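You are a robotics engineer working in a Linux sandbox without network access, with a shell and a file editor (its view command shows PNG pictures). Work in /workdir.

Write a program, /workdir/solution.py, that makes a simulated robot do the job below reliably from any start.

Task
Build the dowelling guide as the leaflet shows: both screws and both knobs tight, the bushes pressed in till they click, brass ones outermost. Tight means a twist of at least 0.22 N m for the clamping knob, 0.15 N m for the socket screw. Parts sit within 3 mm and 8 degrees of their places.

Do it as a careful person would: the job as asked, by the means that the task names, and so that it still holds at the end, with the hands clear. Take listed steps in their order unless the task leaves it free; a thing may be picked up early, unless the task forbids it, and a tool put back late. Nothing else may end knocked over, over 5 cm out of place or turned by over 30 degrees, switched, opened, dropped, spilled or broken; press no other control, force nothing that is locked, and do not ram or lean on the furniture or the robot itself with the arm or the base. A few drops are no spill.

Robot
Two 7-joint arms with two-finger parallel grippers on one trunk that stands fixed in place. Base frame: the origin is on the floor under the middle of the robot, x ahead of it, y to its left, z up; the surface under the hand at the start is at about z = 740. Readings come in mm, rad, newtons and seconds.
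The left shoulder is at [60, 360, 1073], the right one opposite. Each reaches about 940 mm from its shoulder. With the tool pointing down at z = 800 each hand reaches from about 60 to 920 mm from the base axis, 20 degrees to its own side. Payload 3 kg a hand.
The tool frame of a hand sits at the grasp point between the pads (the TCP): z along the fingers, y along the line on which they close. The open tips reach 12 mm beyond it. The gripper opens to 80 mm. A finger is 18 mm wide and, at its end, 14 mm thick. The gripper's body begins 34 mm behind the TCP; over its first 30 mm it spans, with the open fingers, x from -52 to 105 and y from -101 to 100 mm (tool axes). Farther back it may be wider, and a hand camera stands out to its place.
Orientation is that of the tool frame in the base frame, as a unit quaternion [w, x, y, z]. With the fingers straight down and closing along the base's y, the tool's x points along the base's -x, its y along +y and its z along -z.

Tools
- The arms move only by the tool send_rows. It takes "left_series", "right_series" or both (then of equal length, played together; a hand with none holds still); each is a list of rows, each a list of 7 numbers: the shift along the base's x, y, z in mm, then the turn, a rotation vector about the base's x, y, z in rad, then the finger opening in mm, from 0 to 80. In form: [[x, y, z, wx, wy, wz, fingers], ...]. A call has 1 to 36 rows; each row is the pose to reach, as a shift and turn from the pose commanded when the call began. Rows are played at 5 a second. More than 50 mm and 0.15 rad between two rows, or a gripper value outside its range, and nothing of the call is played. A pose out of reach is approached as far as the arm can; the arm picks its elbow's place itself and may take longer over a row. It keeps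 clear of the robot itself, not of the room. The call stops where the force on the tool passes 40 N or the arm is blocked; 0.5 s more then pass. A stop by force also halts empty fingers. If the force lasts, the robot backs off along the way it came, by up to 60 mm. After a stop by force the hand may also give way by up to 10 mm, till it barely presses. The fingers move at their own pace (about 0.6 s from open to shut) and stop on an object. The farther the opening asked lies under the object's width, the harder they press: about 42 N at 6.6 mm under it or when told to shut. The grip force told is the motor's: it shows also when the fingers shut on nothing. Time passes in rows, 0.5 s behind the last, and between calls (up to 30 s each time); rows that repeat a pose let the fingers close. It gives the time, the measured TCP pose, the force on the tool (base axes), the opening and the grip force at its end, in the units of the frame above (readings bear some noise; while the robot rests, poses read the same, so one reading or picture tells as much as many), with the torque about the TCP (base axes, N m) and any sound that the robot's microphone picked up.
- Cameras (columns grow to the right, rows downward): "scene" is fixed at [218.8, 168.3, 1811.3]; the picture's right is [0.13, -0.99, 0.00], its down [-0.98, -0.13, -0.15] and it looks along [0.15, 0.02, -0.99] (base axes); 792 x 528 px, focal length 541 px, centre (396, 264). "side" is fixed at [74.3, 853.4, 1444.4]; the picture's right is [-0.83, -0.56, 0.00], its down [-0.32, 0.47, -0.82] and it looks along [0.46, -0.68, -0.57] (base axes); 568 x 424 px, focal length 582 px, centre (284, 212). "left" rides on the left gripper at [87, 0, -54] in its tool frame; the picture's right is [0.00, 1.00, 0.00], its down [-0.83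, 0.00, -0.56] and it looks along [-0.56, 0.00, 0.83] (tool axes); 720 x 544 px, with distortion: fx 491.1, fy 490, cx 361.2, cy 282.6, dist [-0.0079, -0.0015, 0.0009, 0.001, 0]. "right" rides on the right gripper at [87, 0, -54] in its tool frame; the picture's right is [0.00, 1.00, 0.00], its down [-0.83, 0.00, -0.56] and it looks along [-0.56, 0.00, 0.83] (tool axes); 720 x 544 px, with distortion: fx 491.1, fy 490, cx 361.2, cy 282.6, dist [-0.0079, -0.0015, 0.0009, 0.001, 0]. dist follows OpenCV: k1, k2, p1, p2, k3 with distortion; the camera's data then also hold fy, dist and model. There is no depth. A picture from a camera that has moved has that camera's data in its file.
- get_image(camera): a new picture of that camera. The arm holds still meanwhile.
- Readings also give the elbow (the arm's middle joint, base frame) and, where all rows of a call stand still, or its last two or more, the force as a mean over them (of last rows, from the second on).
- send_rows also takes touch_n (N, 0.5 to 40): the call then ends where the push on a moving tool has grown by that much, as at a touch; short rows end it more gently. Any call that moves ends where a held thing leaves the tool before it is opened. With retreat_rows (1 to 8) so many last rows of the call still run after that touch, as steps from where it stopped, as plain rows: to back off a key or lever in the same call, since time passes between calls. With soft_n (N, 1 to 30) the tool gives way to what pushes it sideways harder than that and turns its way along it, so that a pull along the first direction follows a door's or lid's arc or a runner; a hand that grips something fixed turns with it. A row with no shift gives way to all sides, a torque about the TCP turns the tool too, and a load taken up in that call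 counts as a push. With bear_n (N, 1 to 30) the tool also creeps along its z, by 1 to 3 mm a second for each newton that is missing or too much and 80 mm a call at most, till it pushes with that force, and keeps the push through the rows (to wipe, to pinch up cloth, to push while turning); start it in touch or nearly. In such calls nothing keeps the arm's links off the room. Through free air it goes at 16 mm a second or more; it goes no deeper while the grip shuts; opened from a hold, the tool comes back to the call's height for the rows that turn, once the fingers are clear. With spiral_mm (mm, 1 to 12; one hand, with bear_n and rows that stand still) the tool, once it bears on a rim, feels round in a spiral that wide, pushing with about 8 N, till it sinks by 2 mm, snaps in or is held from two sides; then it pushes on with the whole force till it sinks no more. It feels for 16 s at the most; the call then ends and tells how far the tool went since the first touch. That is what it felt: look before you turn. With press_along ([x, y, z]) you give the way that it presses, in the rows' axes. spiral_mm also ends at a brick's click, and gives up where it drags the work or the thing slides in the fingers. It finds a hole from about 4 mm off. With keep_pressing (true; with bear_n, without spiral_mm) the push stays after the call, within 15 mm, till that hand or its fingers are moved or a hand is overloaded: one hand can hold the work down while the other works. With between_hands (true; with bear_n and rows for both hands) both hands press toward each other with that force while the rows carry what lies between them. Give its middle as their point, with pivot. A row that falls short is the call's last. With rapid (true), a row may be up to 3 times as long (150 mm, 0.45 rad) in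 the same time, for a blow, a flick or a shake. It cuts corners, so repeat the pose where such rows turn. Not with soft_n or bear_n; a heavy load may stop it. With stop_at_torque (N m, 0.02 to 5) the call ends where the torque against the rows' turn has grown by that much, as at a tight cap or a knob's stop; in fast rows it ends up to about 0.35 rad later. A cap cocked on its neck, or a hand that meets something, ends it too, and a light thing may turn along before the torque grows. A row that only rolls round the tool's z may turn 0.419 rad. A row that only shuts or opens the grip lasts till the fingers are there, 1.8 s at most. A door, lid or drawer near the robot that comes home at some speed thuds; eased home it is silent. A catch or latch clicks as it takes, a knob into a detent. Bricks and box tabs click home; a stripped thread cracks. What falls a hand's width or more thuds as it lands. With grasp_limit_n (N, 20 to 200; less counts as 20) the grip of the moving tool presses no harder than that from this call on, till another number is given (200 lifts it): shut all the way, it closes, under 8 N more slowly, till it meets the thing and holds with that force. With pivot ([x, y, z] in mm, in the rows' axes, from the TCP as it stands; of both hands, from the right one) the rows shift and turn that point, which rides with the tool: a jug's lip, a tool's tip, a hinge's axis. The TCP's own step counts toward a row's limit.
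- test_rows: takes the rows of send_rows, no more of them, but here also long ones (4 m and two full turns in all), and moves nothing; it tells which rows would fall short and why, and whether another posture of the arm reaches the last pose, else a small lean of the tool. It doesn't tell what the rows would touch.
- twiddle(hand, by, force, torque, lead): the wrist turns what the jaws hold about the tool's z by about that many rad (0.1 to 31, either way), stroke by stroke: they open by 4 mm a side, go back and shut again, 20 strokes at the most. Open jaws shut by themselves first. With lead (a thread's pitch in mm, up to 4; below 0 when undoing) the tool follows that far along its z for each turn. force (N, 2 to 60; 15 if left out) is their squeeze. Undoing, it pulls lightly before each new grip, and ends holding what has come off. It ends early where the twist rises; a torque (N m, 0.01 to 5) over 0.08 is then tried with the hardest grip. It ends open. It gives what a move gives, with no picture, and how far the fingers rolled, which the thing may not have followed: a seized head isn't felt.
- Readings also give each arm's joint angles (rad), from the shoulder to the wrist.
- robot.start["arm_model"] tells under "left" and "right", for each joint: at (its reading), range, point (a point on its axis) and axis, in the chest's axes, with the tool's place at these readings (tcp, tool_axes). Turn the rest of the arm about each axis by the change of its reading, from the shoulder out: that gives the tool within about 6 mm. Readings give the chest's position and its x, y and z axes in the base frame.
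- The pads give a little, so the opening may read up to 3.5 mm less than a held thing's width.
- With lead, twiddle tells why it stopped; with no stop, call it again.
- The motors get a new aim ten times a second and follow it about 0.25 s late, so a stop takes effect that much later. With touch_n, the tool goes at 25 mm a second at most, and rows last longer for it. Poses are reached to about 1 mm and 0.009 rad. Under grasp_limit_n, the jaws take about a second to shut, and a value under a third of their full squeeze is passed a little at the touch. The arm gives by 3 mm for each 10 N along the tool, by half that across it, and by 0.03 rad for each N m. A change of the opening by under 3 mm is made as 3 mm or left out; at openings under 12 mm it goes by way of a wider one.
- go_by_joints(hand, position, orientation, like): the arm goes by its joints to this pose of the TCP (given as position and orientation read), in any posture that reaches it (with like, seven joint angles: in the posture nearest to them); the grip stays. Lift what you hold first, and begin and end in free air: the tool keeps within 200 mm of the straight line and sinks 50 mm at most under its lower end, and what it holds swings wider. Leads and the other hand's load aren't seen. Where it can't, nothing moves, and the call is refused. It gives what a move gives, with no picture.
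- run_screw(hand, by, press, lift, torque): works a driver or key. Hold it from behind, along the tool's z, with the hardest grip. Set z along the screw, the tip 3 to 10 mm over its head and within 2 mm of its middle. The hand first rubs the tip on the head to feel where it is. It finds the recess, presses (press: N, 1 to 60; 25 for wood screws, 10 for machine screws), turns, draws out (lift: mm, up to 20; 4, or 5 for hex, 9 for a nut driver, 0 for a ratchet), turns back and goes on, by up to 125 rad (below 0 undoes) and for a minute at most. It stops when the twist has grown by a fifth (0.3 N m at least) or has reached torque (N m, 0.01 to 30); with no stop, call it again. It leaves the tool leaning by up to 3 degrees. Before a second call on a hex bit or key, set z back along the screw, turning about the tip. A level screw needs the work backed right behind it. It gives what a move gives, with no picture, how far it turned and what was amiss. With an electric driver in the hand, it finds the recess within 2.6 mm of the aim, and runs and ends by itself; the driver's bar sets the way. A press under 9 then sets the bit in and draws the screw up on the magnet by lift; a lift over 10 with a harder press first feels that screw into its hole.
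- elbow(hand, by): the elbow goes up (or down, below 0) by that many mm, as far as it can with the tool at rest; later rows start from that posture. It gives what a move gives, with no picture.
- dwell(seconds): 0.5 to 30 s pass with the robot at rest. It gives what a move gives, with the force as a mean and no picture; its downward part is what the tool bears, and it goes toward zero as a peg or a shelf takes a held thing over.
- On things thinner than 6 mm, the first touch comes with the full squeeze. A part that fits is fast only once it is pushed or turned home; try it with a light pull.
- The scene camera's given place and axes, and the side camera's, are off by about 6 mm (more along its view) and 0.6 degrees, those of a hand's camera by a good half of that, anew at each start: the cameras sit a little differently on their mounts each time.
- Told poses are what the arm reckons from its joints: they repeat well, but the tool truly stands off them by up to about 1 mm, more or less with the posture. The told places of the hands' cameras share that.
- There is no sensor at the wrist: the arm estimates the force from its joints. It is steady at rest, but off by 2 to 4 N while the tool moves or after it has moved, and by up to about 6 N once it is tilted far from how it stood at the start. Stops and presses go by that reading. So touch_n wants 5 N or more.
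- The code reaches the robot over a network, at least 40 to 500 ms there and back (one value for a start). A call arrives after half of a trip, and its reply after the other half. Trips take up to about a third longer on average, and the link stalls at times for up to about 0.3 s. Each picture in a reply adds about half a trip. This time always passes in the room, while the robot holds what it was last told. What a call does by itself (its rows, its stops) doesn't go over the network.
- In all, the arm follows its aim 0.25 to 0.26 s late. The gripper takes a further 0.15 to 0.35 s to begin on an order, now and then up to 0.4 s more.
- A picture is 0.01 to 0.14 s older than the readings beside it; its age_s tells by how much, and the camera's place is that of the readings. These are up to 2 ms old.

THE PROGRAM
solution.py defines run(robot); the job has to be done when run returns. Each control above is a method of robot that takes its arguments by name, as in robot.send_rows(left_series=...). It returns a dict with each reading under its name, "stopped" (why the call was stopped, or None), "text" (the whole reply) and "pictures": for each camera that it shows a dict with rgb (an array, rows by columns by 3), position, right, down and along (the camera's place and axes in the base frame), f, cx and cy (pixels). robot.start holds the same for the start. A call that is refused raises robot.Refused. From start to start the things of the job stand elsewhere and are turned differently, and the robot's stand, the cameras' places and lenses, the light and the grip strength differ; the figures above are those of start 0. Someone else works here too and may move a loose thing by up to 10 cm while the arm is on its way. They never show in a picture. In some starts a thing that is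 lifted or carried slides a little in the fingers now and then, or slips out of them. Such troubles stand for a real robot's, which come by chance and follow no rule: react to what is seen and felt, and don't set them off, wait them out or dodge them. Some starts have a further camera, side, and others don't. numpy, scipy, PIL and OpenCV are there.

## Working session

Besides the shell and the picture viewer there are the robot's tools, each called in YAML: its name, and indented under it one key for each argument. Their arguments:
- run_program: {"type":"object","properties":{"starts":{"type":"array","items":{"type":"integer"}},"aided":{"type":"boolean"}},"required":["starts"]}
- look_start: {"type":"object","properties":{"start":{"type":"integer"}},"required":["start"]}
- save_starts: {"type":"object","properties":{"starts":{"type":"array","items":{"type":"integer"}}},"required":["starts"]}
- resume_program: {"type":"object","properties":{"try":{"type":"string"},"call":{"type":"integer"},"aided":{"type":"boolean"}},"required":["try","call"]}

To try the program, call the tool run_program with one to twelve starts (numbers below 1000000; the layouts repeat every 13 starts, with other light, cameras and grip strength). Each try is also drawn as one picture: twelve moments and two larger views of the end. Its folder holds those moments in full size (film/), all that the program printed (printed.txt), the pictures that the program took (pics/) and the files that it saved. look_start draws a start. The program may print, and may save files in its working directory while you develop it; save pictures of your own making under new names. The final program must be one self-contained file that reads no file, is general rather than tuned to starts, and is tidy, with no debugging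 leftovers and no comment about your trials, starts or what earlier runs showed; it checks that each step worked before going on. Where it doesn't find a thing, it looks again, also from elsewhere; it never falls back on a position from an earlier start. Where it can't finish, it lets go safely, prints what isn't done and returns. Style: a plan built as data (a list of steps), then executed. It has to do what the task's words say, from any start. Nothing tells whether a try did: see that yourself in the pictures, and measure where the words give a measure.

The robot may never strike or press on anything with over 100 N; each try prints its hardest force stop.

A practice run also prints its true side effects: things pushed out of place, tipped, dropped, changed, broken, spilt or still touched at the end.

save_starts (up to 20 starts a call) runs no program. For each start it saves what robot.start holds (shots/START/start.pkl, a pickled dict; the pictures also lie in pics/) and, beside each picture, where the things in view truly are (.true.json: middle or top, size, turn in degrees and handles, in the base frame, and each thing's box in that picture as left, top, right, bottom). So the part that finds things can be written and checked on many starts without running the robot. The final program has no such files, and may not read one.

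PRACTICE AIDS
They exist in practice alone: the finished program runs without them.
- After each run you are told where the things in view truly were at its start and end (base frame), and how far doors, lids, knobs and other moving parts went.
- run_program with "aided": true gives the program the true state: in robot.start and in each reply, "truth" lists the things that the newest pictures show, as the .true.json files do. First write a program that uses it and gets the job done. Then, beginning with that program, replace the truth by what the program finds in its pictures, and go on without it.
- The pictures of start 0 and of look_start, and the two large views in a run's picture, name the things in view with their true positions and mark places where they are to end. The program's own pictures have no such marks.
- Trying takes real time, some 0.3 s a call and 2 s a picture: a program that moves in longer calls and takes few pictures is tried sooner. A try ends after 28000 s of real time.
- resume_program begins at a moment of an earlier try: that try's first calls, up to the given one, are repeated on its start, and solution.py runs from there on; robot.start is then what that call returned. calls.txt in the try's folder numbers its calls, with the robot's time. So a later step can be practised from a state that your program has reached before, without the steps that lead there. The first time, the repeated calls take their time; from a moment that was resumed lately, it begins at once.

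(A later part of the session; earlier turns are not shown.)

```bash
cd /workdir && sed -n '/^STEP 7/,/^STEP 8/p' runs/037_start117/trace.txt | cut -c1-200 | head -42; sed -n '/#310 591.9/,/#322/p' runs/032_start83/trace.txt | cut -c1-200; grep -h " run_ " runs/0[23]*/trace.txt | sed 's/.*\(stopped: [^]]*\).*/\1/' | sort | uniq -c
```

```text
STEP 7 tighten a socket screw call 278 t 532.8 real 810
plan_put cost 2.7 right p[505.9 158.9 907.3] lean 1 yaw 89 held[  1.1   0.7 105.3] psi 1 w 17 o 29   cpu 0.0
plan_put cost 2.7 right p[505.9 158.9 907.3] lean 1 yaw 89 held[  1.1   0.7 105.3] psi 1 w 17 o 29   cpu 0.0
   #280 535.8 send r 8  p[506.7, 159.9, 957.7] F[-0.2, -0.5, 1.5] T0.18 w16.0 
   #281 pic 67 right aim_at
refit_load hex key [507.  159.8 908.6] yaw 179.0 tilt 0.1 err[ 0.   1.8 -1.4] yaw -91.0 tilt 0 grasp [-0.2 -0.4 49.2] rot 0.7  [1.19] cpu 0.0
refit True base [479.  113.9 788. ] yaw -0.8 tilt 0.0 err[-0.  -0.1 -0. ] yaw -91.0 tilt 0 moved [ 0.3 -0.4 -0. ] [1.06] cpu 0.0
refit True stop bar [506.8 113.6 784. ] yaw 179.3 tilt 0.0 err[-0.2 -0.4 -0. ] yaw -91.0 tilt 0 moved [ 0.   0.4 -0. ] [1.42] cpu 0.0
   #282 538.2 send r 7  p[506.5, 160.0, 912.7] F[0.8, -1.2, 0.7] T-0.03 w16.0 
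   #283 pic 68 right aim_at
refit_load hex key [506.8 159.9 862.9] yaw 179.5 tilt 0.3 err[-0.2  1.9 -2.1] yaw -91.0 tilt 0 grasp [-0.1 -0.5 49.9] rot 0.9  [1.28] cpu 0.0
refit True base [478.7 113.5 788. ] yaw -0.9 tilt 0.0 err[-0.3 -0.5 -0. ] yaw -91.0 tilt 0 moved [-0.3 -0.4 -0. ] [1.05] cpu 0.1
refit True stop bar [506.5 113.3 784. ] yaw 179.3 tilt 0.0 err[-0.5 -0.7 -0. ] yaw -91.0 tilt 0 moved [ 0.   0.1 -0. ] [1.26] cpu 0.0
   #284 539.6 send r 2  p[507.3, 158.4, 912.7] F[0.9, -1.0, 0.6] T-0.01 w16.0 
   #285 600.6 run_ r 0 {'by': 12, 'press': 10, 'lift': 5, 'torque': 0.45} p[505.6, 157.5, 900.0] F[1.0, -1.2, 2.6] T0.02 w16.0 ['turned: 0.07', 'stopped: the twist has grown']
   #286 602.4 send r 6  p[505.8, 157.4, 925.0] F[-0.1, -1.5, 0.9] T-0.01 w16.0 
   #287 pic 69 right thread_left
refit True base [478.8 114.1 788. ] yaw -0.9 tilt 0.0 err[-1.2  0.1 -0. ] yaw -91.0 tilt 0 moved [ 0.1  0.6 -0. ] [1.06] cpu 0.1
refit True stop bar [506.6 113.9 784. ] yaw 179.3 tilt 0.0 err[-0.4 -0.1 -0. ] yaw -91.0 tilt 0 moved [-0.   0.1  0. ] [1.17] cpu 0.0
thread_left 0.00 socket screw [507.3 159.9 785. ] yaw -48.9 tilt 0.0 err[-0.7 -0.1 -0. ] yaw -67.0 tilt 0 [1.16, 1.15, 1.15, 0.51]
plan_put cost 2.8 right p[506.4 159.  907.9] lean 1 yaw 89 held[  0.7   0.9 105.9] psi 1 w 17 o 29   cpu 0.0
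plan_put cost 2.8 right p[506.4 159.  907.9] lean 1 yaw 89 held[  0.7   0.9 105.9] psi 1 w 17 o 29   cpu 0.0
   #289 605.0 send r 6  p[507.0, 160.4, 958.8] F[1.0, -1.3, 1.1] T0.15 w16.0 
   #290 pic 70 right aim_at
refit_load hex key [507.7 160.5 909.1] yaw 179.3 tilt 0.4 err[-0.3  1.5 -1.9] yaw -91.0 tilt 0 grasp [-0.1 -0.5 49.8] rot 1.2  [1.23] cpu 0.0
refit True base [479.  113.9 788. ] yaw -0.9 tilt 0.0 err[-1.  -0.1 -0. ] yaw -91.0 tilt 0 moved [ 0.2 -0.1 -0. ] [1.17] cpu 0.1
refit True stop bar [506.8 113.7 784. ] yaw 179.4 tilt 0.0 err[-0.2 -0.3 -0. ] yaw -91.0 tilt 0 moved [-0.  -0.1 -0. ] [1.42] cpu 0.0
   #291 607.4 send r 7  p[507.0, 159.3, 912.6] F[0.6, -0.8, 0.3] T-0.03 w16.0 
   #292 pic 71 right aim_at
refit_load hex key [507.3 159.6 863. ] yaw 179.3 tilt 0.3 err[-0.7  1.6 -2. ] yaw -91.0 tilt 0 grasp [-0.1 -0.7 49.7] rot 1.3  [1.32] cpu 0.0
refit True base [479. 114. 788.] yaw -0.9 tilt 0.0 err[-1.  0. -0.] yaw -91.0 tilt 0 moved [ 0.   0.1 -0. ] [1.12] cpu 0.1
refit True stop bar [506.9 113.7 784. ] yaw 179.3 tilt 0.0 err[-0.1 -0.3 -0. ] yaw -91.0 tilt 0 moved [-0.  -0.1 -0. ] [1.32] cpu 0.0
   #293 608.9 send r 2  p[506.8, 158.4, 912.6] F[0.1, -1.3, 1.0] T-0.02 w16.0 
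   #294 671.9 run_ r 0 {'by': 12, 'press': 10, 'lift': 5, 'torque': 0.45} p[507.6, 159.3, 901.7] F[-0.6, 1.8, -2.6] T-0.18 w16.0 ['turned: 0.0', 'stopped: the bit has found no recess']
   #295 673.8 send r 6  p[507.3, 158.6, 928.4] F[0.8, -0.8, 0.5] T0.05 w16.0 
   #296 pic 72 right thread_left
refit True base [471.5 121.4 788. ] yaw -12.3 tilt 0.0 err[-0.5 -0.6 -0. ] yaw -102.0 tilt 0 moved [-7.6  7.4 -0. ] [0.54, 1.09] cpu 0.1
refit True stop bar [498.7 115.8 784. ] yaw 167.9 tilt 0.0 err[-0.3 -0.2 -0. ] yaw -102.0 tilt 0 moved [ 0.   0.2 -0. ] [1.36] cpu 0.0
thread_left -0.24 socket screw [508.5 160.7 784.7] yaw -58.9 tilt 0.0 err[-0.5 -0.3 -0.3] yaw -73.0 tilt 0 [1.14, 1.14, 1.14, 0.62]
plan_put cost 2.9 right p[507.2 159.8 907.7] lean 1 yaw 78 held[  0.9   1.2 105.7] psi 1 w 17 o 29   cpu 0.0
plan_put cost 2.9 right p[507.2 159.8 907.7] lean 1 yaw 78 held[  0.9   1.2 105.7] psi 1 w 17 o 29   cpu 0.0
   #298 676.3 send r 5  p[508.5, 160.6, 958.4] F[0.5, -0.2, 0.7] T0.12 w16.0 
   #310 591.9 run_ r 0 {'by': 12, 'press': 10, 'lift': 5, 'torque': 0.45} p[557.4, 109.7, 900.1] F[-0.1, 1.5, 2.2] T0.0 w15.9 ['turned: 0.349', 'stopped: the twist has grown']
   #311 593.7 send r 6  p[557.2, 109.5, 925.0] F[-0.7, 1.5, 1.9] T-0.01 w15.9 
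   #312 pic 74 right thread_left
refit True base [527.5  64.7 788. ] yaw -2.0 tilt 0.0 err[-1.5 -0.3 -0. ] yaw -92.0 tilt 0 moved [-0.5  0.  -0. ] [0.79] cpu 0.1
refit True stop bar [555.1  64.3 784. ] yaw 178.2 tilt 0.0 err[-0.9  0.3 -0. ] yaw -92.0 tilt 0 moved [-0.1  0.3  0. ] [0.94] cpu 0.0
thread_left 0.41 socket screw [556.6 110.2 785.4] yaw -4.8 tilt 0.0 err[-1.4  0.2  0.4] yaw 128.0 tilt 0 [1.12, 1.12, 1.12, 1.13]
plan_put cost 2.6 right p[557.3 110.3 907.4] lean 0 yaw 88 held[  0.8   0.  105.4] psi 0 w 17 o 29   cpu 0.0
plan_put cost 2.6 right p[557.3 110.3 907.4] lean 0 yaw 88 held[  0.8   0.  105.4] psi 0 w 17 o 29   cpu 0.0
   #314 597.3 send r 12  p[557.6, 110.9, 957.9] F[-1.0, 1.8, 2.1] T0.03 w15.9 
   #315 pic 75 right aim_at
refit_load hex key [557.  110.5 908.7] yaw -2.1 tilt 0.4 err[-1.   0.5 -1.3] yaw -92.0 tilt 0 grasp [-0.1  1.1 49.2] rot 0.3  [1.15] cpu 0.0
refit True base [528.   64.4 788. ] yaw -1.9 tilt 0.0 err[-1.  -0.6 -0. ] yaw -92.0 tilt 0 moved [ 0.4 -0.3 -0. ] [1.11] cpu 0.1
refit True stop bar [555.6  64.1 784. ] yaw 178.2 tilt 0.0 err[-0.4  0.1 -0. ] yaw -92.0 tilt 0 moved [ 0.  0. -0.] [1.42] cpu 0.0
   #316 599.5 send r 7  p[557.0, 111.2, 912.9] F[-0.6, 1.1, 1.7] T0.02 w15.9 
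   #317 pic 76 right aim_at
refit_load hex key [557.  110.4 863.9] yaw -1.6 tilt 0.4 err[ 0.   0.4 -1.1] yaw -92.0 tilt 1 grasp [-0.  1. 49.] rot 0.2  [1.31] cpu 0.0
refit True base [528.   64.4 788. ] yaw -1.9 tilt 0.0 err[-1.  -0.6 -0. ] yaw -92.0 tilt 0 moved [ 0.1 -0.1 -0. ] [0.96] cpu 0.1
refit True stop bar [555.6  63.9 784. ] yaw 178.1 tilt 0.0 err[-0.4 -0.1 -0. ] yaw -92.0 tilt 0 moved [ 0. -0. -0.] [1.33] cpu 0.0
   #318 600.8 send r 2  p[557.9, 109.8, 911.8] F[-1.4, 2.0, 1.9] T-0.03 w15.9 
   #319 663.7 run_ r 0 {'by': 12, 'press': 10, 'lift': 5, 'torque': 0.45} p[557.0, 105.2, 904.8] F[-0.9, 1.5, 2.8] T-0.07 w15.9 ['turned: 0.0', 'stopped: the bit has found no recess']
   #320 665.5 send r 6  p[557.1, 105.2, 930.0] F[-0.8, -1.4, 0.8] T0.19 w15.9 
   #321 pic 77 right thread_left
refit False base [528.   64.4 788. ] yaw -1.9 tilt 0.0 err[  9.  -11.6  -0. ] yaw -113.0 tilt 0 moved [0. 0. 0.] [0.29, 0.27] cpu 0.1
refit False stop bar [555.6  63.9 784. ] yaw 178.1 tilt 0.0 err[10.6 -2.1 -0. ] yaw -113.0 tilt 0 moved [0. 0. 0.] [0.16, 0.31] cpu 0.1
thread_left RAISED [0.29, 0.27, 0.16, 0.31]
PRINT tighten a socket screw: the socket screw is not to be seen in its place
plan_put cost 1.3 right p[ 631.5 -124.1  860. ] lean 0 yaw 90 held[  0.8   0.  105. ] psi 0 w 17 o 29   cpu 0.0
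plan_put cost 1.3 right p[ 631.5 -124.1  860. ] lean 0 yaw 90 held[  0.8   0.  105. ] psi 0 w 17 o 29   cpu 0.0
   #323 668.6 send r 10  p[630.4, -123.5, 957.7] F[-0.6, 0.1, 2.3] T-0.01 w15.9 
   #324 pic 78 right aim_at
refit_load hex key [ 630.5 -124.2  908.5] yaw -0.2 tilt 0.4 err[-0.5  1.8 -1.5] yaw -90.0 tilt 0 grasp [ 0.   0.7 49.2] rot 0.3  [1.31] cpu 0.0
refit True stand [ 565.8 -124.8  763. ] yaw -89.9 tilt 0.0  moved [ 0.2 -0.7 -0. ] [1.07] cpu 0.0
   #325 671.4 send r 10  p[631.2, -124.7, 884.6] F[-2.2, -0.2, 0.3] T-0.05 w15.9 
   #326 pic 79 right aim_at
refit_load hex key [ 631.1 -125.1  835.2] yaw 0.6 tilt 0.2 err[ 0.1  0.9 -1.8] yaw -89.0 tilt 0 grasp [ 0.1  0.9 49.4] rot 0.3  [1.22] cpu 0.0
refit True stand [ 565.8 -124.8  763. ] yaw -89.9 tilt 0.0  moved [-0.  0. -0.] [0.99] cpu 0.0
   #327 672.6 send r 2  p[631.2, -123.9, 884.3] F[-0.9, -0.1, 0.2] T-0.06 w15.9 
   #328 674.6 send r 7 {'touch_n': 7} p[630.9, -124.3, 858.0] F[0.0, 2.5, 1.7] T0.08 w15.9 
   #329 675.8 send r 1  p[630.8, -124.3, 856.7] F[-0.1, 2.0, 1.1] T0.04 w29.1 
   #330 677.4 send r 5  p[630.4, -124.0, 902.1] F[-1.8, 1.1, 2.0] T-0.04 w29.1 
   #331 pic 80 right confirm
refit True stand [ 565.9 -125.2  763. ] yaw -90.2 tilt 0.0  moved [ 0.1 -0.4 -0. ] [0.96] cpu 0.0
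refit False hex key [ 630.9 -125.4  810. ] yaw -0.1 tilt 0.0 err[-5.1 -1.4 -0. ] yaw -90.0 tilt 5 moved [0. 0. 0.] [0.28, 0.29] cpu 0.1
   #333 681.0 send r 12  p[626.2, -123.8, 967.7] F[1.4, 1.2, 1.9] T0.01 w29.1 
   #334 pic 81 right inspect
   #336 684.9 send r 15  p[632.4, -121.2, 968.7] F[-1.0, 1.6, 2.7] T-0.03 w29.1 
   #337 pic 82 right inspect
   #339 688.8 send r 15  p[633.6, -126.7, 967.9] F[-0.1, 0.5, 0.3] T0.01 w29.1 
   #340 pic 83 right inspect
inspect True hex key [ 638.8 -125.3  809.6] yaw -0.4 tilt 3.9 err[ 2.8 -1.3 -0.4] yaw -90.0 tilt 5 moved [ 7.9  0.1 -0.4] [0.87, 0.89, 0.87, 0.87, 0.89, 0.87] cpu 1.5
   #342 693.0 send r 11  p[438.9, -469.6, 1039.1] F[-1.0, 0.6, 0.9] T0.12 w29.1 
   #343 696.4 send l 14  p[440.5, 469.8, 1040.2] F[0.1, 0.3, 1.0] T0.03 w24.9 
   #344 pic 84 right photograph
   #345 697.8 send l 3  p[440.7, 469.6, 1040.3] F[0.3, 0.0, 0.7] T0.1 w24.9 
   #346 pic 85 right photograph
   #347 700.6 send l 10  p[440.6, 469.0, 1039.3] F[-0.3, 1.1, 0.5] T0.03 w24.9 
   #348 pic 86 right photograph
   #349 701.9 send l 3  p[440.6, 469.6, 1040.5] F[-0.9, 0.9, -0.7] T-0.06 w24.9 
   #350 pic 87 right photograph
   #351 704.5 send l 9  p[440.2, 469.6, 1039.5] F[-0.3, -0.1, 1.1] T0.04 w24.9 
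   #352 pic 88 right photograph
   #353 706.0 send l 3  p[441.0, 469.3, 1040.2] F[-0.3, 0.5, 1.7] T-0.03 w24.9 
   #354 pic 89 right photograph
   #355 708.2 send l 7  p[440.0, 469.3, 1040.1] F[0.5, 1.1, 1.2] T0.09 w24.9 
   #356 pic 90 right photograph
   #357 709.5 send l 3  p[440.9, 469.2, 1039.9] F[0.4, 0.3, 0.8] T-0.02 w24.9 
   #358 pic 91 right photograph
   #359 713.3 send l 11  p[604.6, 77.1, 1015.6] F[0.6, -0.2, 0.7] T0.08 w19.8 
   #360 pic 92 left photograph
   #361 714.8 send l 3  p[637.5, 38.1, 1019.4] F[0.8, 2.1, -1.8] T-0.05 w19.8 
   #362 pic 93 left photograph
   #363 718.1 send l 9  p[587.0, 229.3, 1087.0] F[3.4, 0.2, 2.8] T-0.01 w19.8 
   #364 pic 94 left photograph
   #365 719.5 send l 3  p[611.8, 200.5, 1119.2] F[1.2, 1.0, 1.6] T-0.09 w19.8 
   #366 pic 95 left photograph
   #367 722.1 send l 9  p[604.7, 266.6, 1015.5] F[0.6, 0.4, -0.7] T0.19 w19.8 
   #368 pic 96 left photograph
   #369 723.4 send l 3  p[638.0, 227.4, 1019.0] F[2.3, 0.7, -0.9] T0.01 w19.8 
   #370 pic 97 left photograph
   #371 725.7 send l 7  p[416.7, 285.0, 1016.3] F[2.3, 0.9, -0.5] T-0.05 w19.8 
   #372 pic 98 left photograph
   #373 727.1 send l 3  p[448.9, 246.8, 1018.5] F[1.7, 1.2, 0.5] T0.14 w19.8 
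   #374 pic 99 left photograph
survey 
      work board [489.5  65.9 746. ] yaw 0.1 tilt 0.0 
      stand [ 565.4 -124.4  763. ] yaw -90.2 tilt 0.0 
      washer rest [569.4 250.7 759. ] yaw 89.9 tilt 0.0 
      stop bar [544.   66.4 784. ] yaw 156.9 tilt 0.0 err[-1.   0.4 -0. ] yaw -113.0 tilt 0
      hex key [ 639.6 -124.5  809.8] yaw -0.2 tilt 3.5 
      knob [446.4 -91.2 765. ] yaw 39.6 tilt 0.0 err[-0.6  0.8 -0. ] yaw 100.0 tilt 0
      knob [414.2 299.6 765. ] yaw 44.7 tilt 0.0 err[-0.8  0.6  0. ] yaw 45.0 tilt 0
      brass bush [671.7   2.8 752.9] yaw -1.8 tilt 0.0 err[-1.3  0.8 -0.1] yaw -97.0 tilt 0
      brass bush [283.7  61.1 749.9] yaw 178.5 tilt 180.0 err[-0.3  0.1 -0.1] yaw -109.0 tilt 180
      washer [597.  250.6 767. ] yaw -1.3 tilt 0.0 err[-1.   0.6  0. ] yaw -90.0 tilt 0
      washer [541.5 250.5 767. ] yaw 3.6 tilt 0.0 err[-0.5  0.5  0. ] yaw -90.0 tilt 0
      steel bush [458.8 199.7 761.9] yaw 1.4 tilt 0.0 err[-1.2  0.7 -0.1] yaw 98.0 tilt 0
      steel bush [337.4 -17.3 761.9] yaw 1.2 tilt 0.0 err[-0.6  0.7 -0.1] yaw 13.0 tilt 0
      socket screw [561.9 108.7 785.4] yaw -25.9 tilt 0.0 err[-1.1  0.7  0.4] yaw 123.0 tilt 0
      socket screw [525.7  23.5 784.4] yaw -31.4 tilt 0.0 err[-1.3  0.5 -0.6] yaw -160.0 tilt 0
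      spacer [297.8 126.5 753.5] yaw 14.1 tilt 7.5 err[-1.2  0.5  0.5] yaw 14.0 tilt 8
      spacer [310.6 188.6 757.8] yaw 48.4 tilt 22.1 err[-0.4  0.6 -0.2] yaw 134.0 tilt 23
      base [518.4  76.8 788. ] yaw -23.2 tilt 0.0 err[-0.6  0.8 -0. ] yaw -113.0 tilt 0
      guide plate [422.4  68.  757.4] yaw 173.3 tilt 1.9 err[-0.6  1.   0.4] yaw -97.0 tilt 0  [1.0, 1.0, 1.0, 1.09, 1.09, 1.09] cpu 5.8
plan_pick cost 6.3 right p[ 638.6 -121.7  858.4] lean 4 yaw 90 held[  0.    0.  104.7] psi 0 w 16 o 28 moved [0. 0. 0.]  cpu 0.0
   #376 735.2 send l 8  p[440.6, 469.7, 1040.0] F[1.7, 1.0, 0.9] T-0.01 w19.8 
   #378 740.7 send r 24  p[633.5, -120.5, 966.7] F[-0.6, 1.5, 2.0] T0.02 w30.0 
   #379 pic 100 right inspect
   #381 744.6 send r 15  p[640.0, -116.4, 968.1] F[-1.5, 1.0, 0.1] T0.11 w30.0 
   #382 pic 101 right inspect
   #384 748.5 send r 15  p[641.6, -123.8, 968.3] F[-0.8, 0.9, 2.4] T-0.04 w30.0 
   #385 pic 102 right inspect
inspect True hex key [ 638.2 -125.3  809.3] yaw -0.5 tilt 3.8 err[ 2.2 -1.3 -0.7] yaw -90.0 tilt 5 moved [-1.4 -0.7 -0.5] [0.92] cpu 0.4
plan_pick cost 6.5 right p[ 638.8 -122.1  857.9] lean 4 yaw 90 held[  0.    0.  104.7] psi 0 w 16 o 28 moved [0. 0. 0.]  cpu 0.0
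   #387 753.1 send r 18  p[638.5, -118.8, 899.4] F[-1.6, 0.8, 1.5] T0.04 w27.0 
   #388 pic 103 right approach
refit True hex key [ 638.8 -124.6  809.4] yaw -0.5 tilt 3.1 err[ 2.8 -0.6 -0.6] yaw -90.0 tilt 5 moved [0.6 0.6 0.1] [0.96] cpu 0.0
   #389 754.5 send r 3  p[639.5, -120.4, 887.8] F[-1.2, 1.8, 0.8] T-0.01 w27.0 
   #390 756.5 send r 7 {'touch_n': 7} p[638.7, -121.6, 858.0] F[-0.4, 1.0, 2.4] T0.03 w27.0 
   #391 757.7 send r 1  p[638.8, -121.7, 858.4] F[-0.4, 0.7, 3.3] T0.0 w15.9 
   #392 759.7 send r 7  p[639.1, -121.8, 907.8] F[-0.1, 0.9, -0.3] T-0.05 w15.9 
   #393 pic 104 right pick
refit_load hex key [ 638.3 -124.   860.6] yaw -0.8 tilt 1.8 err[0.3 0.  0.6] yaw -91.0 tilt 2 grasp [-0.5  0.7 47.3] rot 1.2  [1.32] cpu 0.0
plan_put cost 3.0 right p[562.6 109.  905.3] lean 1 yaw 67 held[  0.5   0.5 103.3] psi 1 w 17 o 29   cpu 0.0
plan_put cost 3.0 right p[562.6 109.  905.3] lean 1 yaw 67 held[  0.5   0.5 103.3] psi 1 w 17 o 29   cpu 0.0
   #395 762.5 send r 9  p[561.3, 110.3, 955.8] F[-0.9, 0.6, 1.8] T0.02 w15.9 
   #396 pic 105 right aim_at
refit_load hex key [561.3 109.2 907.5] yaw -22.7 tilt 0.4 err[-0.7  0.2 -0.5] yaw -113.0 tilt 1 grasp [-0.5  0.7 48.3] rot 1.1  [1.06] cpu 0.0
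refit True base [518.7  75.3 788. ] yaw -23.2 tilt 0.0 err[-0.3 -0.7 -0. ] yaw -113.0 tilt 0 moved [ 0.4 -1.5 -0. ] [1.07] cpu 0.0
refit True stop bar [544.4  65.1 784. ] yaw 156.9 tilt 0.0 err[-0.6 -0.9 -0. ] yaw -113.0 tilt 0 moved [ 0.   0.1 -0. ] [1.4] cpu 0.0
   #397 764.7 send r 7  p[563.1, 108.0, 912.0] F[1.0, 1.8, 0.5] T0.06 w15.9 
   #398 pic 106 right aim_at
refit_load hex key [562.7 107.4 863.1] yaw -23.4 tilt 0.1 err[-0.3  0.4 -0.9] yaw -113.0 tilt 0 grasp [-0.4  1.  48.9] rot 0.9  [1.29] cpu 0.0
< truncated lines 175-934 >
... #987 pic 225 left confirm
refit True base [518.3  75.5 788. ] yaw -25.0 tilt 0.0 err[-0.7  0.5 -0. ] yaw -115.0 tilt 0 moved [ 0.5 -0.3 -0. ] [1.07] cpu 0.1
refit True guide plate [500.2  84.2 805. ] yaw 155.0 tilt 0.0 err[-0.8  0.2 -0. ] yaw -115.0 tilt 0 moved [ 0.  0. -0.] [1.15] cpu 0.0
refit True steel bush [507.9 100.9 809.9] yaw 50.0 tilt 0.0 err[-0.1  0.9 -0.1] yaw 58.0 tilt 0 moved [0.1 0.4 0. ] [0.77, 0.77] cpu 0.1
STEP 21 press a brass bush in call 987 t 1665.9 real 2741
plan_pick cost 8.2 left p[671.7   2.8 767. ] lean 0 yaw 13 held[ 0.  0. 24.] psi 0 w 19.8 o 31.8 moved [0. 0. 0.]  cpu 2.2
   #989 1672.9 send l 18  p[672.7, 1.6, 808.5] F[1.5, 2.1, 1.3] T0.15 w32.1 
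   #990 pic 226 left approach
refit True brass bush [671.3   2.5 752.9] yaw -1.9 tilt 0.0 err[-1.7  0.5 -0.1] yaw -97.0 tilt 0 moved [-0.5 -0.3 -0. ] [0.94] cpu 0.0
   #991 1674.2 send l 3  p[672.0, 2.0, 797.5] F[1.8, 2.8, 0.3] T-0.02 w32.1 
   #992 1676.5 send l 8 {'touch_n': 7} p[671.5, 1.8, 767.2] F[2.0, 2.2, 3.3] T-0.01 w32.1 
   #993 1677.7 send l 1  p[671.5, 1.9, 767.2] F[1.9, 2.3, 3.3] T-0.03 w17.7 
   #994 1679.7 send l 7  p[671.6, 2.5, 817.2] F[1.0, 0.1, 1.2] T-0.07 w17.7 
   #995 pic 227 left pick
refit_load brass bush [671.6   2.8 802.7] yaw -1.8 tilt 1.6 err[-1.4 -0.2 -0.3] yaw -99.0 tilt 0 grasp [-0.5 -0.5 14.5] rot 1.6  [0.92] cpu 0.0
plan_put cost 1.1 left p[523.5 133.  825.4] lean 2 yaw -115 held[-0.2  0.5 24.4] psi 2 w 19 o 31   cpu 0.1
plan_put cost 1.1 left p[523.5 133.  825.4] lean 2 yaw -115 held[-0.2  0.5 24.4] psi 2 w 19 o 31   cpu 0.1
   #997 1685.1 send l 22  p[524.0, 132.0, 877.6] F[1.1, 2.1, 0.2] T0.15 w17.4 
   #998 pic 228 left aim_at
refit_load brass bush [523.5 132.3 860.2] yaw -130.4 tilt 1.9 err[-0.5  1.3  0.2] yaw 132.0 tilt 2 grasp [-0.8  0.2 17.3] rot 0.3  [0.43, 0.4, 0.72, 0.4, 0.29] cpu 0.0
refit True base [518.   75.1 788. ] yaw -25.2 tilt 0.0 err[-1.   0.1 -0. ] yaw -115.0 tilt 0 moved [-0.3 -0.3  0. ] [0.98] cpu 0.1
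refit True guide plate [500.   83.9 805. ] yaw 154.9 tilt 0.0 err[-1.  -0.1 -0. ] yaw -115.0 tilt 0 moved [ 0.1  0.  -0. ] [1.14] cpu 0.0
   #999 1687.2 send l 6  p[523.2, 133.0, 841.2] F[0.4, 3.0, 2.4] T0.14 w17.4 
   #1000 pic 229 left aim_at
refit_load brass bush [522.5 132.7 824.1] yaw -129.9 tilt 0.6 err[-0.5  0.7  0.1] yaw 133.0 tilt 0 grasp [-0.8  0.4 17. ] rot 0.9  [0.53, 0.53, 0.19, 0.28, 0.13] cpu 0.0
refit True base [518.4  75.2 788. ] yaw -25.1 tilt 0.0 err[-0.6  0.2 -0. ] yaw -115.0 tilt 0 moved [ 0.4  0.1 -0. ] [0.88] cpu 0.1
refit True guide plate [500.4  83.9 805. ] yaw 155.1 tilt 0.0 err[-0.6 -0.1 -0. ] yaw -115.0 tilt 0 moved [ 0. -0.  0.] [1.17] cpu 0.0
   #1001 1688.6 send l 2  p[524.0, 133.1, 842.7] F[-0.3, 2.5, 1.0] T-0.05 w17.4 
   #1002 1689.9 send l 5 {'touch_n': 7} p[524.2, 133.0, 835.4] F[0.8, 0.3, -0.2] T0.05 w17.4 ["stopped in row 4 (left hand): the force on the tool changed by as much as was asked; the commanded pose n
   #1003 1691.3 send l 4 {'touch_n': 7} p[524.0, 133.9, 828.7] F[0.2, 1.1, 2.5] T-0.01 w17.4 ["stopped in row 4 (left hand): the force on the tool changed by as much as was asked; the commanded pose n
   #1004 1692.5 send l 1  p[524.0, 133.9, 828.6] F[0.3, 1.3, 1.9] T-0.04 w31.5 
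   #1005 1694.1 send l 5  p[523.9, 134.1, 873.3] F[1.1, -0.2, 0.8] T0.01 w31.5 
   #1006 pic 230 left confirm
refit True base [518.2  75.3 788. ] yaw -25.3 tilt 0.0 err[-0.8  0.3 -0. ] yaw -115.0 tilt 0 moved [-0.2  0.   0. ] [1.01] cpu 0.1
refit True guide plate [500.3  84.  805. ] yaw 154.9 tilt 0.0 err[-0.7  0.  -0. ] yaw -115.0 tilt 0 moved [ 0.  0. -0.] [1.15] cpu 0.0
refit False brass bush [523.2 132.9 809.9] yaw -130.1 tilt 0.0 err[-0.8 -0.1 -1.1] yaw 133.0 tilt 0 moved [0. 0. 0.] [0.24, 0.09] cpu 0.1
   #1008 1699.3 send l 20  p[527.2, 134.6, 923.3] F[0.4, 1.9, 0.8] T-0.18 w31.5 
   #1009 pic 231 left inspect
   #1011 1703.2 send l 15  p[525.5, 128.0, 922.5] F[1.4, 0.5, 0.3] T-0.02 w31.5 
   #1012 pic 232 left inspect
   #1014 1707.2 send l 15  p[519.4, 131.8, 922.7] F[2.4, 1.5, 0.8] T0.03 w31.5 
   #1015 pic 233 left inspect
inspect True brass bush [523.3 132.9 810.2] yaw -130.2 tilt 1.6 err[-0.7 -0.1 -0.8] yaw 133.0 tilt 0 moved [ 0.1 -0.1  0.3] [1.01] cpu 0.4
   #1017 1711.0 send l 14  p[522.7, 129.5, 843.8] F[1.6, -0.2, 1.9] T0.19 w0.0 
   #1018 1712.5 send l 4 {'touch_n': 7} p[522.5, 129.5, 833.0] F[1.4, -0.4, 3.3] T0.08 w0.0 ["stopped in row 4 (left hand): the force on the tool changed by as much as was asked; the commanded pose no
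   #1019 1713.5 send l 2 {'touch_n': 7} p[522.5, 129.6, 833.0] F[1.4, 0.5, 2.2] T0.08 w0.0 ["stopped in row 2 (left hand): the force on the tool changed by as much as was asked; the commanded pose now
   #1020 1715.9 send l 12  p[523.8, 129.3, 831.9] F[3.4, 0.1, 2.6] T0.05 w5.7 ['heard: snap', 'stopped in row 9 (left hand): the force on the tool passed its limit at 44 N (the readings are from after
   #1021 1717.1 send l 3  p[522.1, 129.3, 838.7] F[0.6, 0.5, 0.0] T-0.01 w0.0 
   #1022 1718.3 send l 1  p[522.1, 129.3, 838.7] F[0.5, 0.5, 0.0] T-0.01 w39.9 
   #1023 1719.9 send l 5  p[521.5, 129.2, 883.9] F[2.5, 0.3, 1.1] T0.13 w39.9 
   #1024 pic 234 left confirm
refit True base [518.4  75.3 788. ] yaw -25.3 tilt 0.0 err[-0.6  0.3 -0. ] yaw -115.0 tilt 0 moved [0.1 0.  0. ] [1.09] cpu 0.1
refit True guide plate [500.4  84.1 805. ] yaw 154.9 tilt 0.0 err[-0.6  0.1 -0. ] yaw -115.0 tilt 0 moved [-0.  0.  0.] [1.15] cpu 0.0
refit False brass bush [523.3 133.  809.9] yaw -130.1 tilt 0.0 err[-0.7 -0.  -0.1] yaw 134.0 tilt 0 moved [0. 0. 0.] [0.44, 0.37] cpu 0.1
   #1026 1724.9 send l 19  p[528.0, 134.4, 923.0] F[1.3, 0.9, 1.3] T-0.06 w30.0 
   #1027 pic 235 left inspect
   #1029 1728.8 send l 15  p[525.4, 128.3, 923.3] F[1.7, 3.3, 1.4] T0.07 w30.0 
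   #1030 pic 236 left inspect
   #1032 1732.7 send l 15  p[519.3, 131.6, 922.6] F[0.0, 1.8, 1.3] T-0.06 w30.0 
   #1033 pic 237 left inspect
inspect True brass bush [523.1 132.9 808.6] yaw -131.8 tilt 2.3 err[-0.9 -0.1 -1.4] yaw 134.0 tilt 0 moved [-0.2 -0.  -1.3] [1.02] cpu 0.4
PRINT press a brass bush in: the brass bush does not sit in its place
   #1035 1738.5 send l 24  p[440.9, 469.6, 1040.4] F[1.1, 1.1, 1.6] T-0.07 w30.0 
   #1036 1740.5 go_b l 0  p[441.0, 469.2, 1040.3] F[2.2, 1.3, 2.3] T0.22 w30.0 
   #1037 1744.0 send l 14  p[440.3, 469.7, 1040.3] F[0.2, 1.3, 0.6] T0.07 w30.0 
   #1038 pic 238 right photograph
   #1039 1745.4 send l 3  p[440.6, 469.4, 1040.0] F[0.3, 0.0, 0.5] T0.03 w30.0 
   #1040 pic 239 right photograph
   #1041 1747.5 send l 7  p[440.6, 469.3, 1039.9] F[0.8, -0.2, 0.1] T0.0 w30.0 
   #1042 pic 240 right photograph
   #1043 1748.9 send l 3  p[440.9, 469.3, 1040.1] F[-0.1, 0.0, 0.3] T-0.08 w30.0 
   #1044 pic 241 right photograph
   #1045 1750.9 send l 6  p[440.5, 469.2, 1039.9] F[0.7, 0.4, 0.0] T-0.14 w30.0 
   #1046 pic 242 right photograph
   #1047 1752.2 send l 3  p[440.5, 469.4, 1040.0] F[0.9, -0.6, -0.1] T-0.13 w30.0 
   #1048 pic 243 right photograph
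   #1049 1754.2 send l 6  p[440.5, 469.6, 1039.9] F[0.9, 1.1, -0.1] T-0.06 w30.0 
   #1050 pic 244 right photograph
   #1051 1755.6 send l 3  p[440.5, 469.5, 1040.0] F[1.9, 1.9, 0.3] T-0.02 w30.0 
   #1052 pic 245 right photograph
   #1053 1758.7 send l 11  p[578.3, 83.8, 1011.5] F[3.7, 1.3, 1.6] T0.1 w20.1 
   #1054 pic 246 left photograph
   #1055 1760.1 send l 3  p[609.2, 46.3, 1023.2] F[1.8, 2.6, -0.6] T0.23 w20.1 
   #1056 pic 247 left photograph
   #1057 1762.2 send l 6  p[586.8, 230.7, 1087.2] F[0.8, -1.5, 2.0] T-0.02 w20.1 
   #1058 pic 248 left photograph
   #1059 1763.5 send l 3  p[612.5, 200.0, 1119.2] F[1.9, 0.3, 0.3] T0.11 w20.1 
   #1060 pic 249 left photograph
   #1061 1765.5 send l 6  p[578.0, 274.6, 1011.6] F[0.2, -0.4, -0.4] T0.18 w20.1 
   #1062 pic 250 left photograph
   #1063 1766.9 send l 3  p[609.5, 235.9, 1022.7] F[1.2, 1.8, 0.2] T0.08 w20.1 
   #1064 pic 251 left photograph
   #1065 1768.8 send l 6  p[395.2, 274.7, 1013.8] F[2.6, 0.5, -1.0] T0.02 w20.1 
   #1066 pic 252 left photograph
   #1067 1770.2 send l 3  p[427.0, 236.3, 1021.0] F[1.2, 1.0, -0.2] T0.16 w20.1 
   #1068 pic 253 left photograph
survey 
      work board [489.5  65.9 746. ] yaw 0.1 tilt 0.0 
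      stand [ 571.3 -125.1  763. ] yaw -90.6 tilt 0.0 
      washer rest [569.4 250.7 759. ] yaw 89.9 tilt 0.0 
      stop bar [543.6  64.2 784. ] yaw 154.8 tilt 0.0 err[-0.4  0.2 -0. ] yaw -115.0 tilt 0
      hex key [ 635.7 -124.5  808.8] yaw 0.1 tilt 1.9 
      knob [463.6   6.  824.3] yaw 128.3 tilt 0.0 err[-0.4  0.  -0.7] yaw 129.0 tilt 0
      knob [537.  161.7 824.8] yaw -2.3 tilt 0.0 err[-0.  -0.3 -0.2] yaw -62.0 tilt 0
      brass bush [523.1 132.9 808.6] yaw -131.8 tilt 2.3 err[-0.9 -0.1 -1.4] yaw 134.0 tilt 0
      brass bush [477.5  35.3 809.9] yaw -25.4 tilt 0.0 err[-0.5  0.3 -0.1] yaw -94.0 tilt 0
      washer [463.7   6.6 811. ] yaw -147.0 tilt 0.0 err[-0.3  0.6 -0. ] yaw 147.0 tilt 0
      washer [537.8 161.9 811. ] yaw -100.3 tilt 0.0 err[ 0.8 -0.1 -0. ] yaw 161.0 tilt 0
      steel bush [492.8  68.2 809.9] yaw 79.5 tilt 0.0 err[-0.2  1.2 -0.1] yaw 175.0 tilt 0
      steel bush [508.1 100.7 809.9] yaw 49.8 tilt 0.0 err[ 0.1  0.7 -0.1] yaw 57.0 tilt 0
      socket screw [563.2 105.7 784.8] yaw -27.4 tilt 0.0 err[-0.8  0.7 -0.2] yaw 92.0 tilt 0
      socket screw [523.8  21.7 784.4] yaw -33.4 tilt 0.0 err[-1.2 -0.3 -0.6] yaw -161.0 tilt 0
      spacer [463.5   6.1 789. ] yaw -26.6 tilt 0.0 err[-0.5  0.1 -0. ] yaw -26.0 tilt 0
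      spacer [536.6 161.5 789. ] yaw 153.4 tilt 0.0 err[-0.4  0.5 -0. ] yaw -117.0 tilt 0
      base [518.4  75.3 788. ] yaw -25.3 tilt 0.0 err[-0.6  0.3 -0. ] yaw -115.0 tilt 0
      guide plate [500.4  84.1 805. ] yaw 154.9 tilt 0.0 err[-0.6  0.1 -0. ] yaw -115.0 tilt 0  [0.92, 1.11, 0.9, 1.13, 0.84, 1.06] cpu 3.3
   #1070 1778.3 send l 21  p[522.4, 130.0, 843.6] F[1.5, -0.6, 2.0] T0.21 w0.0 
   #1071 1779.8 send l 4 {'touch_n': 7} p[522.9, 128.4, 831.7] F[-0.3, 0.0, 0.8] T0.13 w0.0 ["stopped in row 4 (left hand): the force on the tool changed by as much as was asked; the commanded pose no
   #1072 1781.0 send l 2 {'touch_n': 7} p[522.8, 128.5, 831.7] F[0.1, 0.0, 0.9] T0.13 w0.0 ["stopped in row 2 (left hand): the force on the tool changed by as much as was asked; the commanded pose now
   #1073 1783.4 send l 12  p[524.2, 128.4, 831.6] F[1.1, 2.2, 5.7] T0.19 w0.0 ['stopped in row 9 (left hand): the force on the tool passed its limit at 44 N (the readings are from after the stop); the
   #1074 1784.6 send l 3  p[522.3, 129.7, 840.5] F[1.6, 1.4, 0.3] T-0.1 w0.0 
   #1075 1786.1 send l 4 {'touch_n': 7} p[522.6, 129.1, 831.8] F[-0.8, 1.3, 1.7] T0.08 w0.0 ["stopped in row 4 (left hand): the force on the tool changed by as much as was asked; the commanded pose no
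   #1076 1787.2 send l 2 {'touch_n': 7} p[522.7, 129.2, 831.8] F[-0.7, 1.4, 1.9] T0.09 w0.0 ["stopped in row 2 (left hand): the force on the tool changed by as much as was asked; the commanded pose no
   #1077 1788.8 send l 6  p[524.6, 129.0, 831.8] F[1.2, 2.2, 5.2] T-0.07 w0.0 ['stopped in row 5 (left hand): the force on the tool passed its limit at 46 N (the readings are from after the stop); the
   #1078 1790.0 send l 3  p[522.6, 129.5, 839.1] F[0.9, 1.3, -0.2] T-0.02 w0.0 
   #1079 1791.4 send l 4 {'touch_n': 7} p[522.6, 128.8, 831.8] F[1.3, 0.9, 3.4] T0.16 w0.0 ["stopped in row 4 (left hand): the force on the tool changed by as much as was asked; the commanded pose now
   #1080 1792.6 send l 2 {'touch_n': 7} p[522.8, 129.0, 831.8] F[1.2, 1.2, 3.0] T0.12 w0.0 ["stopped in row 2 (left hand): the force on the tool changed by as much as was asked; the commanded pose now
   #1081 1794.0 send l 4  p[524.8, 128.9, 831.8] F[1.3, 1.0, 4.1] T0.06 w0.6 ['stopped in row 4 (left hand): the force on the tool passed its limit at 53 N (the readings are from after the stop); the 
   #1082 1795.2 send l 3  p[521.9, 129.1, 839.0] F[-0.2, 2.0, -0.3] T-0.03 w0.6 
   #1083 1796.4 send l 1  p[521.8, 129.1, 839.1] F[-0.2, 2.0, -0.3] T-0.05 w39.6 
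   #1084 1798.0 send l 5  p[522.0, 129.5, 884.3] F[1.7, 3.1, 0.1] T-0.01 w39.6 
   #1085 pic 254 left confirm
refit True base [518.8  75.2 788. ] yaw -25.3 tilt 0.0 err[-0.2  0.2 -0. ] yaw -115.0 tilt 0 moved [ 0.5 -0.1 -0. ] [1.08] cpu 0.1
refit True guide plate [500.9  84.  805. ] yaw 154.8 tilt 0.0 err[-0.1  0.  -0. ] yaw -115.0 tilt 0 moved [ 0.  0. -0.] [1.16] cpu 0.0
refit False brass bush [523.9 132.9 809.9] yaw -130.2 tilt 0.0 err[-0.1  0.9 -0.1] yaw 134.0 tilt 0 moved [0. 0. 0.] [0.41, 0.4] cpu 0.1
   #1087 1803.1 send l 19  p[528.9, 134.6, 923.3] F[0.2, 0.9, 0.5] T-0.01 w29.7 
   #1088 pic 255 left inspect
   #1090 1807.0 send l 15  p[525.4, 127.8, 922.7] F[1.2, 2.1, 1.6] T0.17 w29.7 
   #1091 pic 256 left inspect
   #1093 1811.0 send l 15  p[519.6, 131.8, 922.7] F[0.5, 1.6, 1.7] T-0.07 w29.7 
   #1094 pic 257 left inspect
inspect True brass bush [523.7 133.  809. ] yaw -131.0 tilt 2.6 err[-0.3  1.  -1. ] yaw 134.0 tilt 0 moved [-0.1  0.1 -0.9] [1.05] cpu 0.5
PRINT The brass bush sits flush, but no click was heard.
STEP 22 take the hands away call 1094 t 1811.0 real 2904
   #1096 1816.8 send l 24  p[440.6, 469.5, 1040.0] F[2.6, -0.8, 1.8] T-0.05 w29.7 
PRINT The dowelling guide is built.
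      1    #158 355.8 run_ r 0 {'by': 45, 'press': 10, 'lift': 5, 'torque': 0.45} p[608.9, -79.7, 911.8] F[0.8, -0.5, -1.1] T-0.05 w16.0 ['turned: 1.92']
      1    #166 427.8 run_ r 0 {'by': 45, 'press': 10, 'lift': 5, 'torque': 0.45} p[609.5, -80.9, 912.3] F[0.1, 1.5, -1.6] T-0.12 w16.0 ['turned: 6.493']
      1    #200 703.2 run_ r 0 {'by': 45, 'press': 10, 'lift': 5, 'torque': 0.45} p[611.3, 11.2, 910.1] F[-0.8, 0.7, -1.2] T-0.09 w16.0 ['turned: 4.032']
      1    #207 485.9 run_ r 0 {'by': 45, 'press': 10, 'lift': 5, 'torque': 0.45} p[607.1, -132.9, 914.3] F[1.2, -0.5, -2.6] T-0.13 w16.0 ['turned: 9.669']
      1    #207 497.8 run_ r 0 {'by': 45, 'press': 10, 'lift': 5, 'torque': 0.45} p[508.0, 114.6, 911.4] F[2.2, 0.1, 0.2] T-0.06 w15.9 ['turned: 9.844']
      1    #215 551.4 run_ r 0 {'by': 45, 'press': 10, 'lift': 5, 'torque': 0.45} p[606.7, -133.5, 912.1] F[0.6, 1.0, -0.9] T-0.1 w16.0 ['turned: 6.144']
      1    #223 620.6 run_ r 0 {'by': 45, 'press': 10, 'lift': 5, 'torque': 0.45} p[611.3, -136.5, 912.3] F[0.3, 1.4, -3.3] T-0.08 w16.0 ['turned: 6.091']
      1    #223 629.9 run_ r 0 {'by': 45, 'press': 10, 'lift': 5, 'torque': 0.45} p[509.7, 113.6, 909.9] F[2.1, 1.4, 1.3] T-0.05 w15.9 ['turned: 3.508']
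      1    #231 691.4 run_ r 0 {'by': 45, 'press': 10, 'lift': 5, 'torque': 0.45} p[508.6, 114.9, 907.8] F[0.8, 0.9, 0.8] T-0.13 w15.9 ['turned: 9.495']
      1    #239 732.6 run_ r 0 {'by': 45, 'press': 10, 'lift': 5, 'torque': 0.45} p[612.1, -51.5, 916.2] F[1.6, 0.3, -2.3] T-0.05 w16.0 ['turned: 4.747']
      1    #247 802.9 run_ r 0 {'by': 45, 'press': 10, 'lift': 5, 'torque': 0.45} p[607.1, -45.6, 910.0] F[1.2, 0.5, -0.8] T-0.27 w16.0 ['turned: 2.461']
     23 stopped: the bit has found no recess'
    115 stopped: the twist has grown'
```

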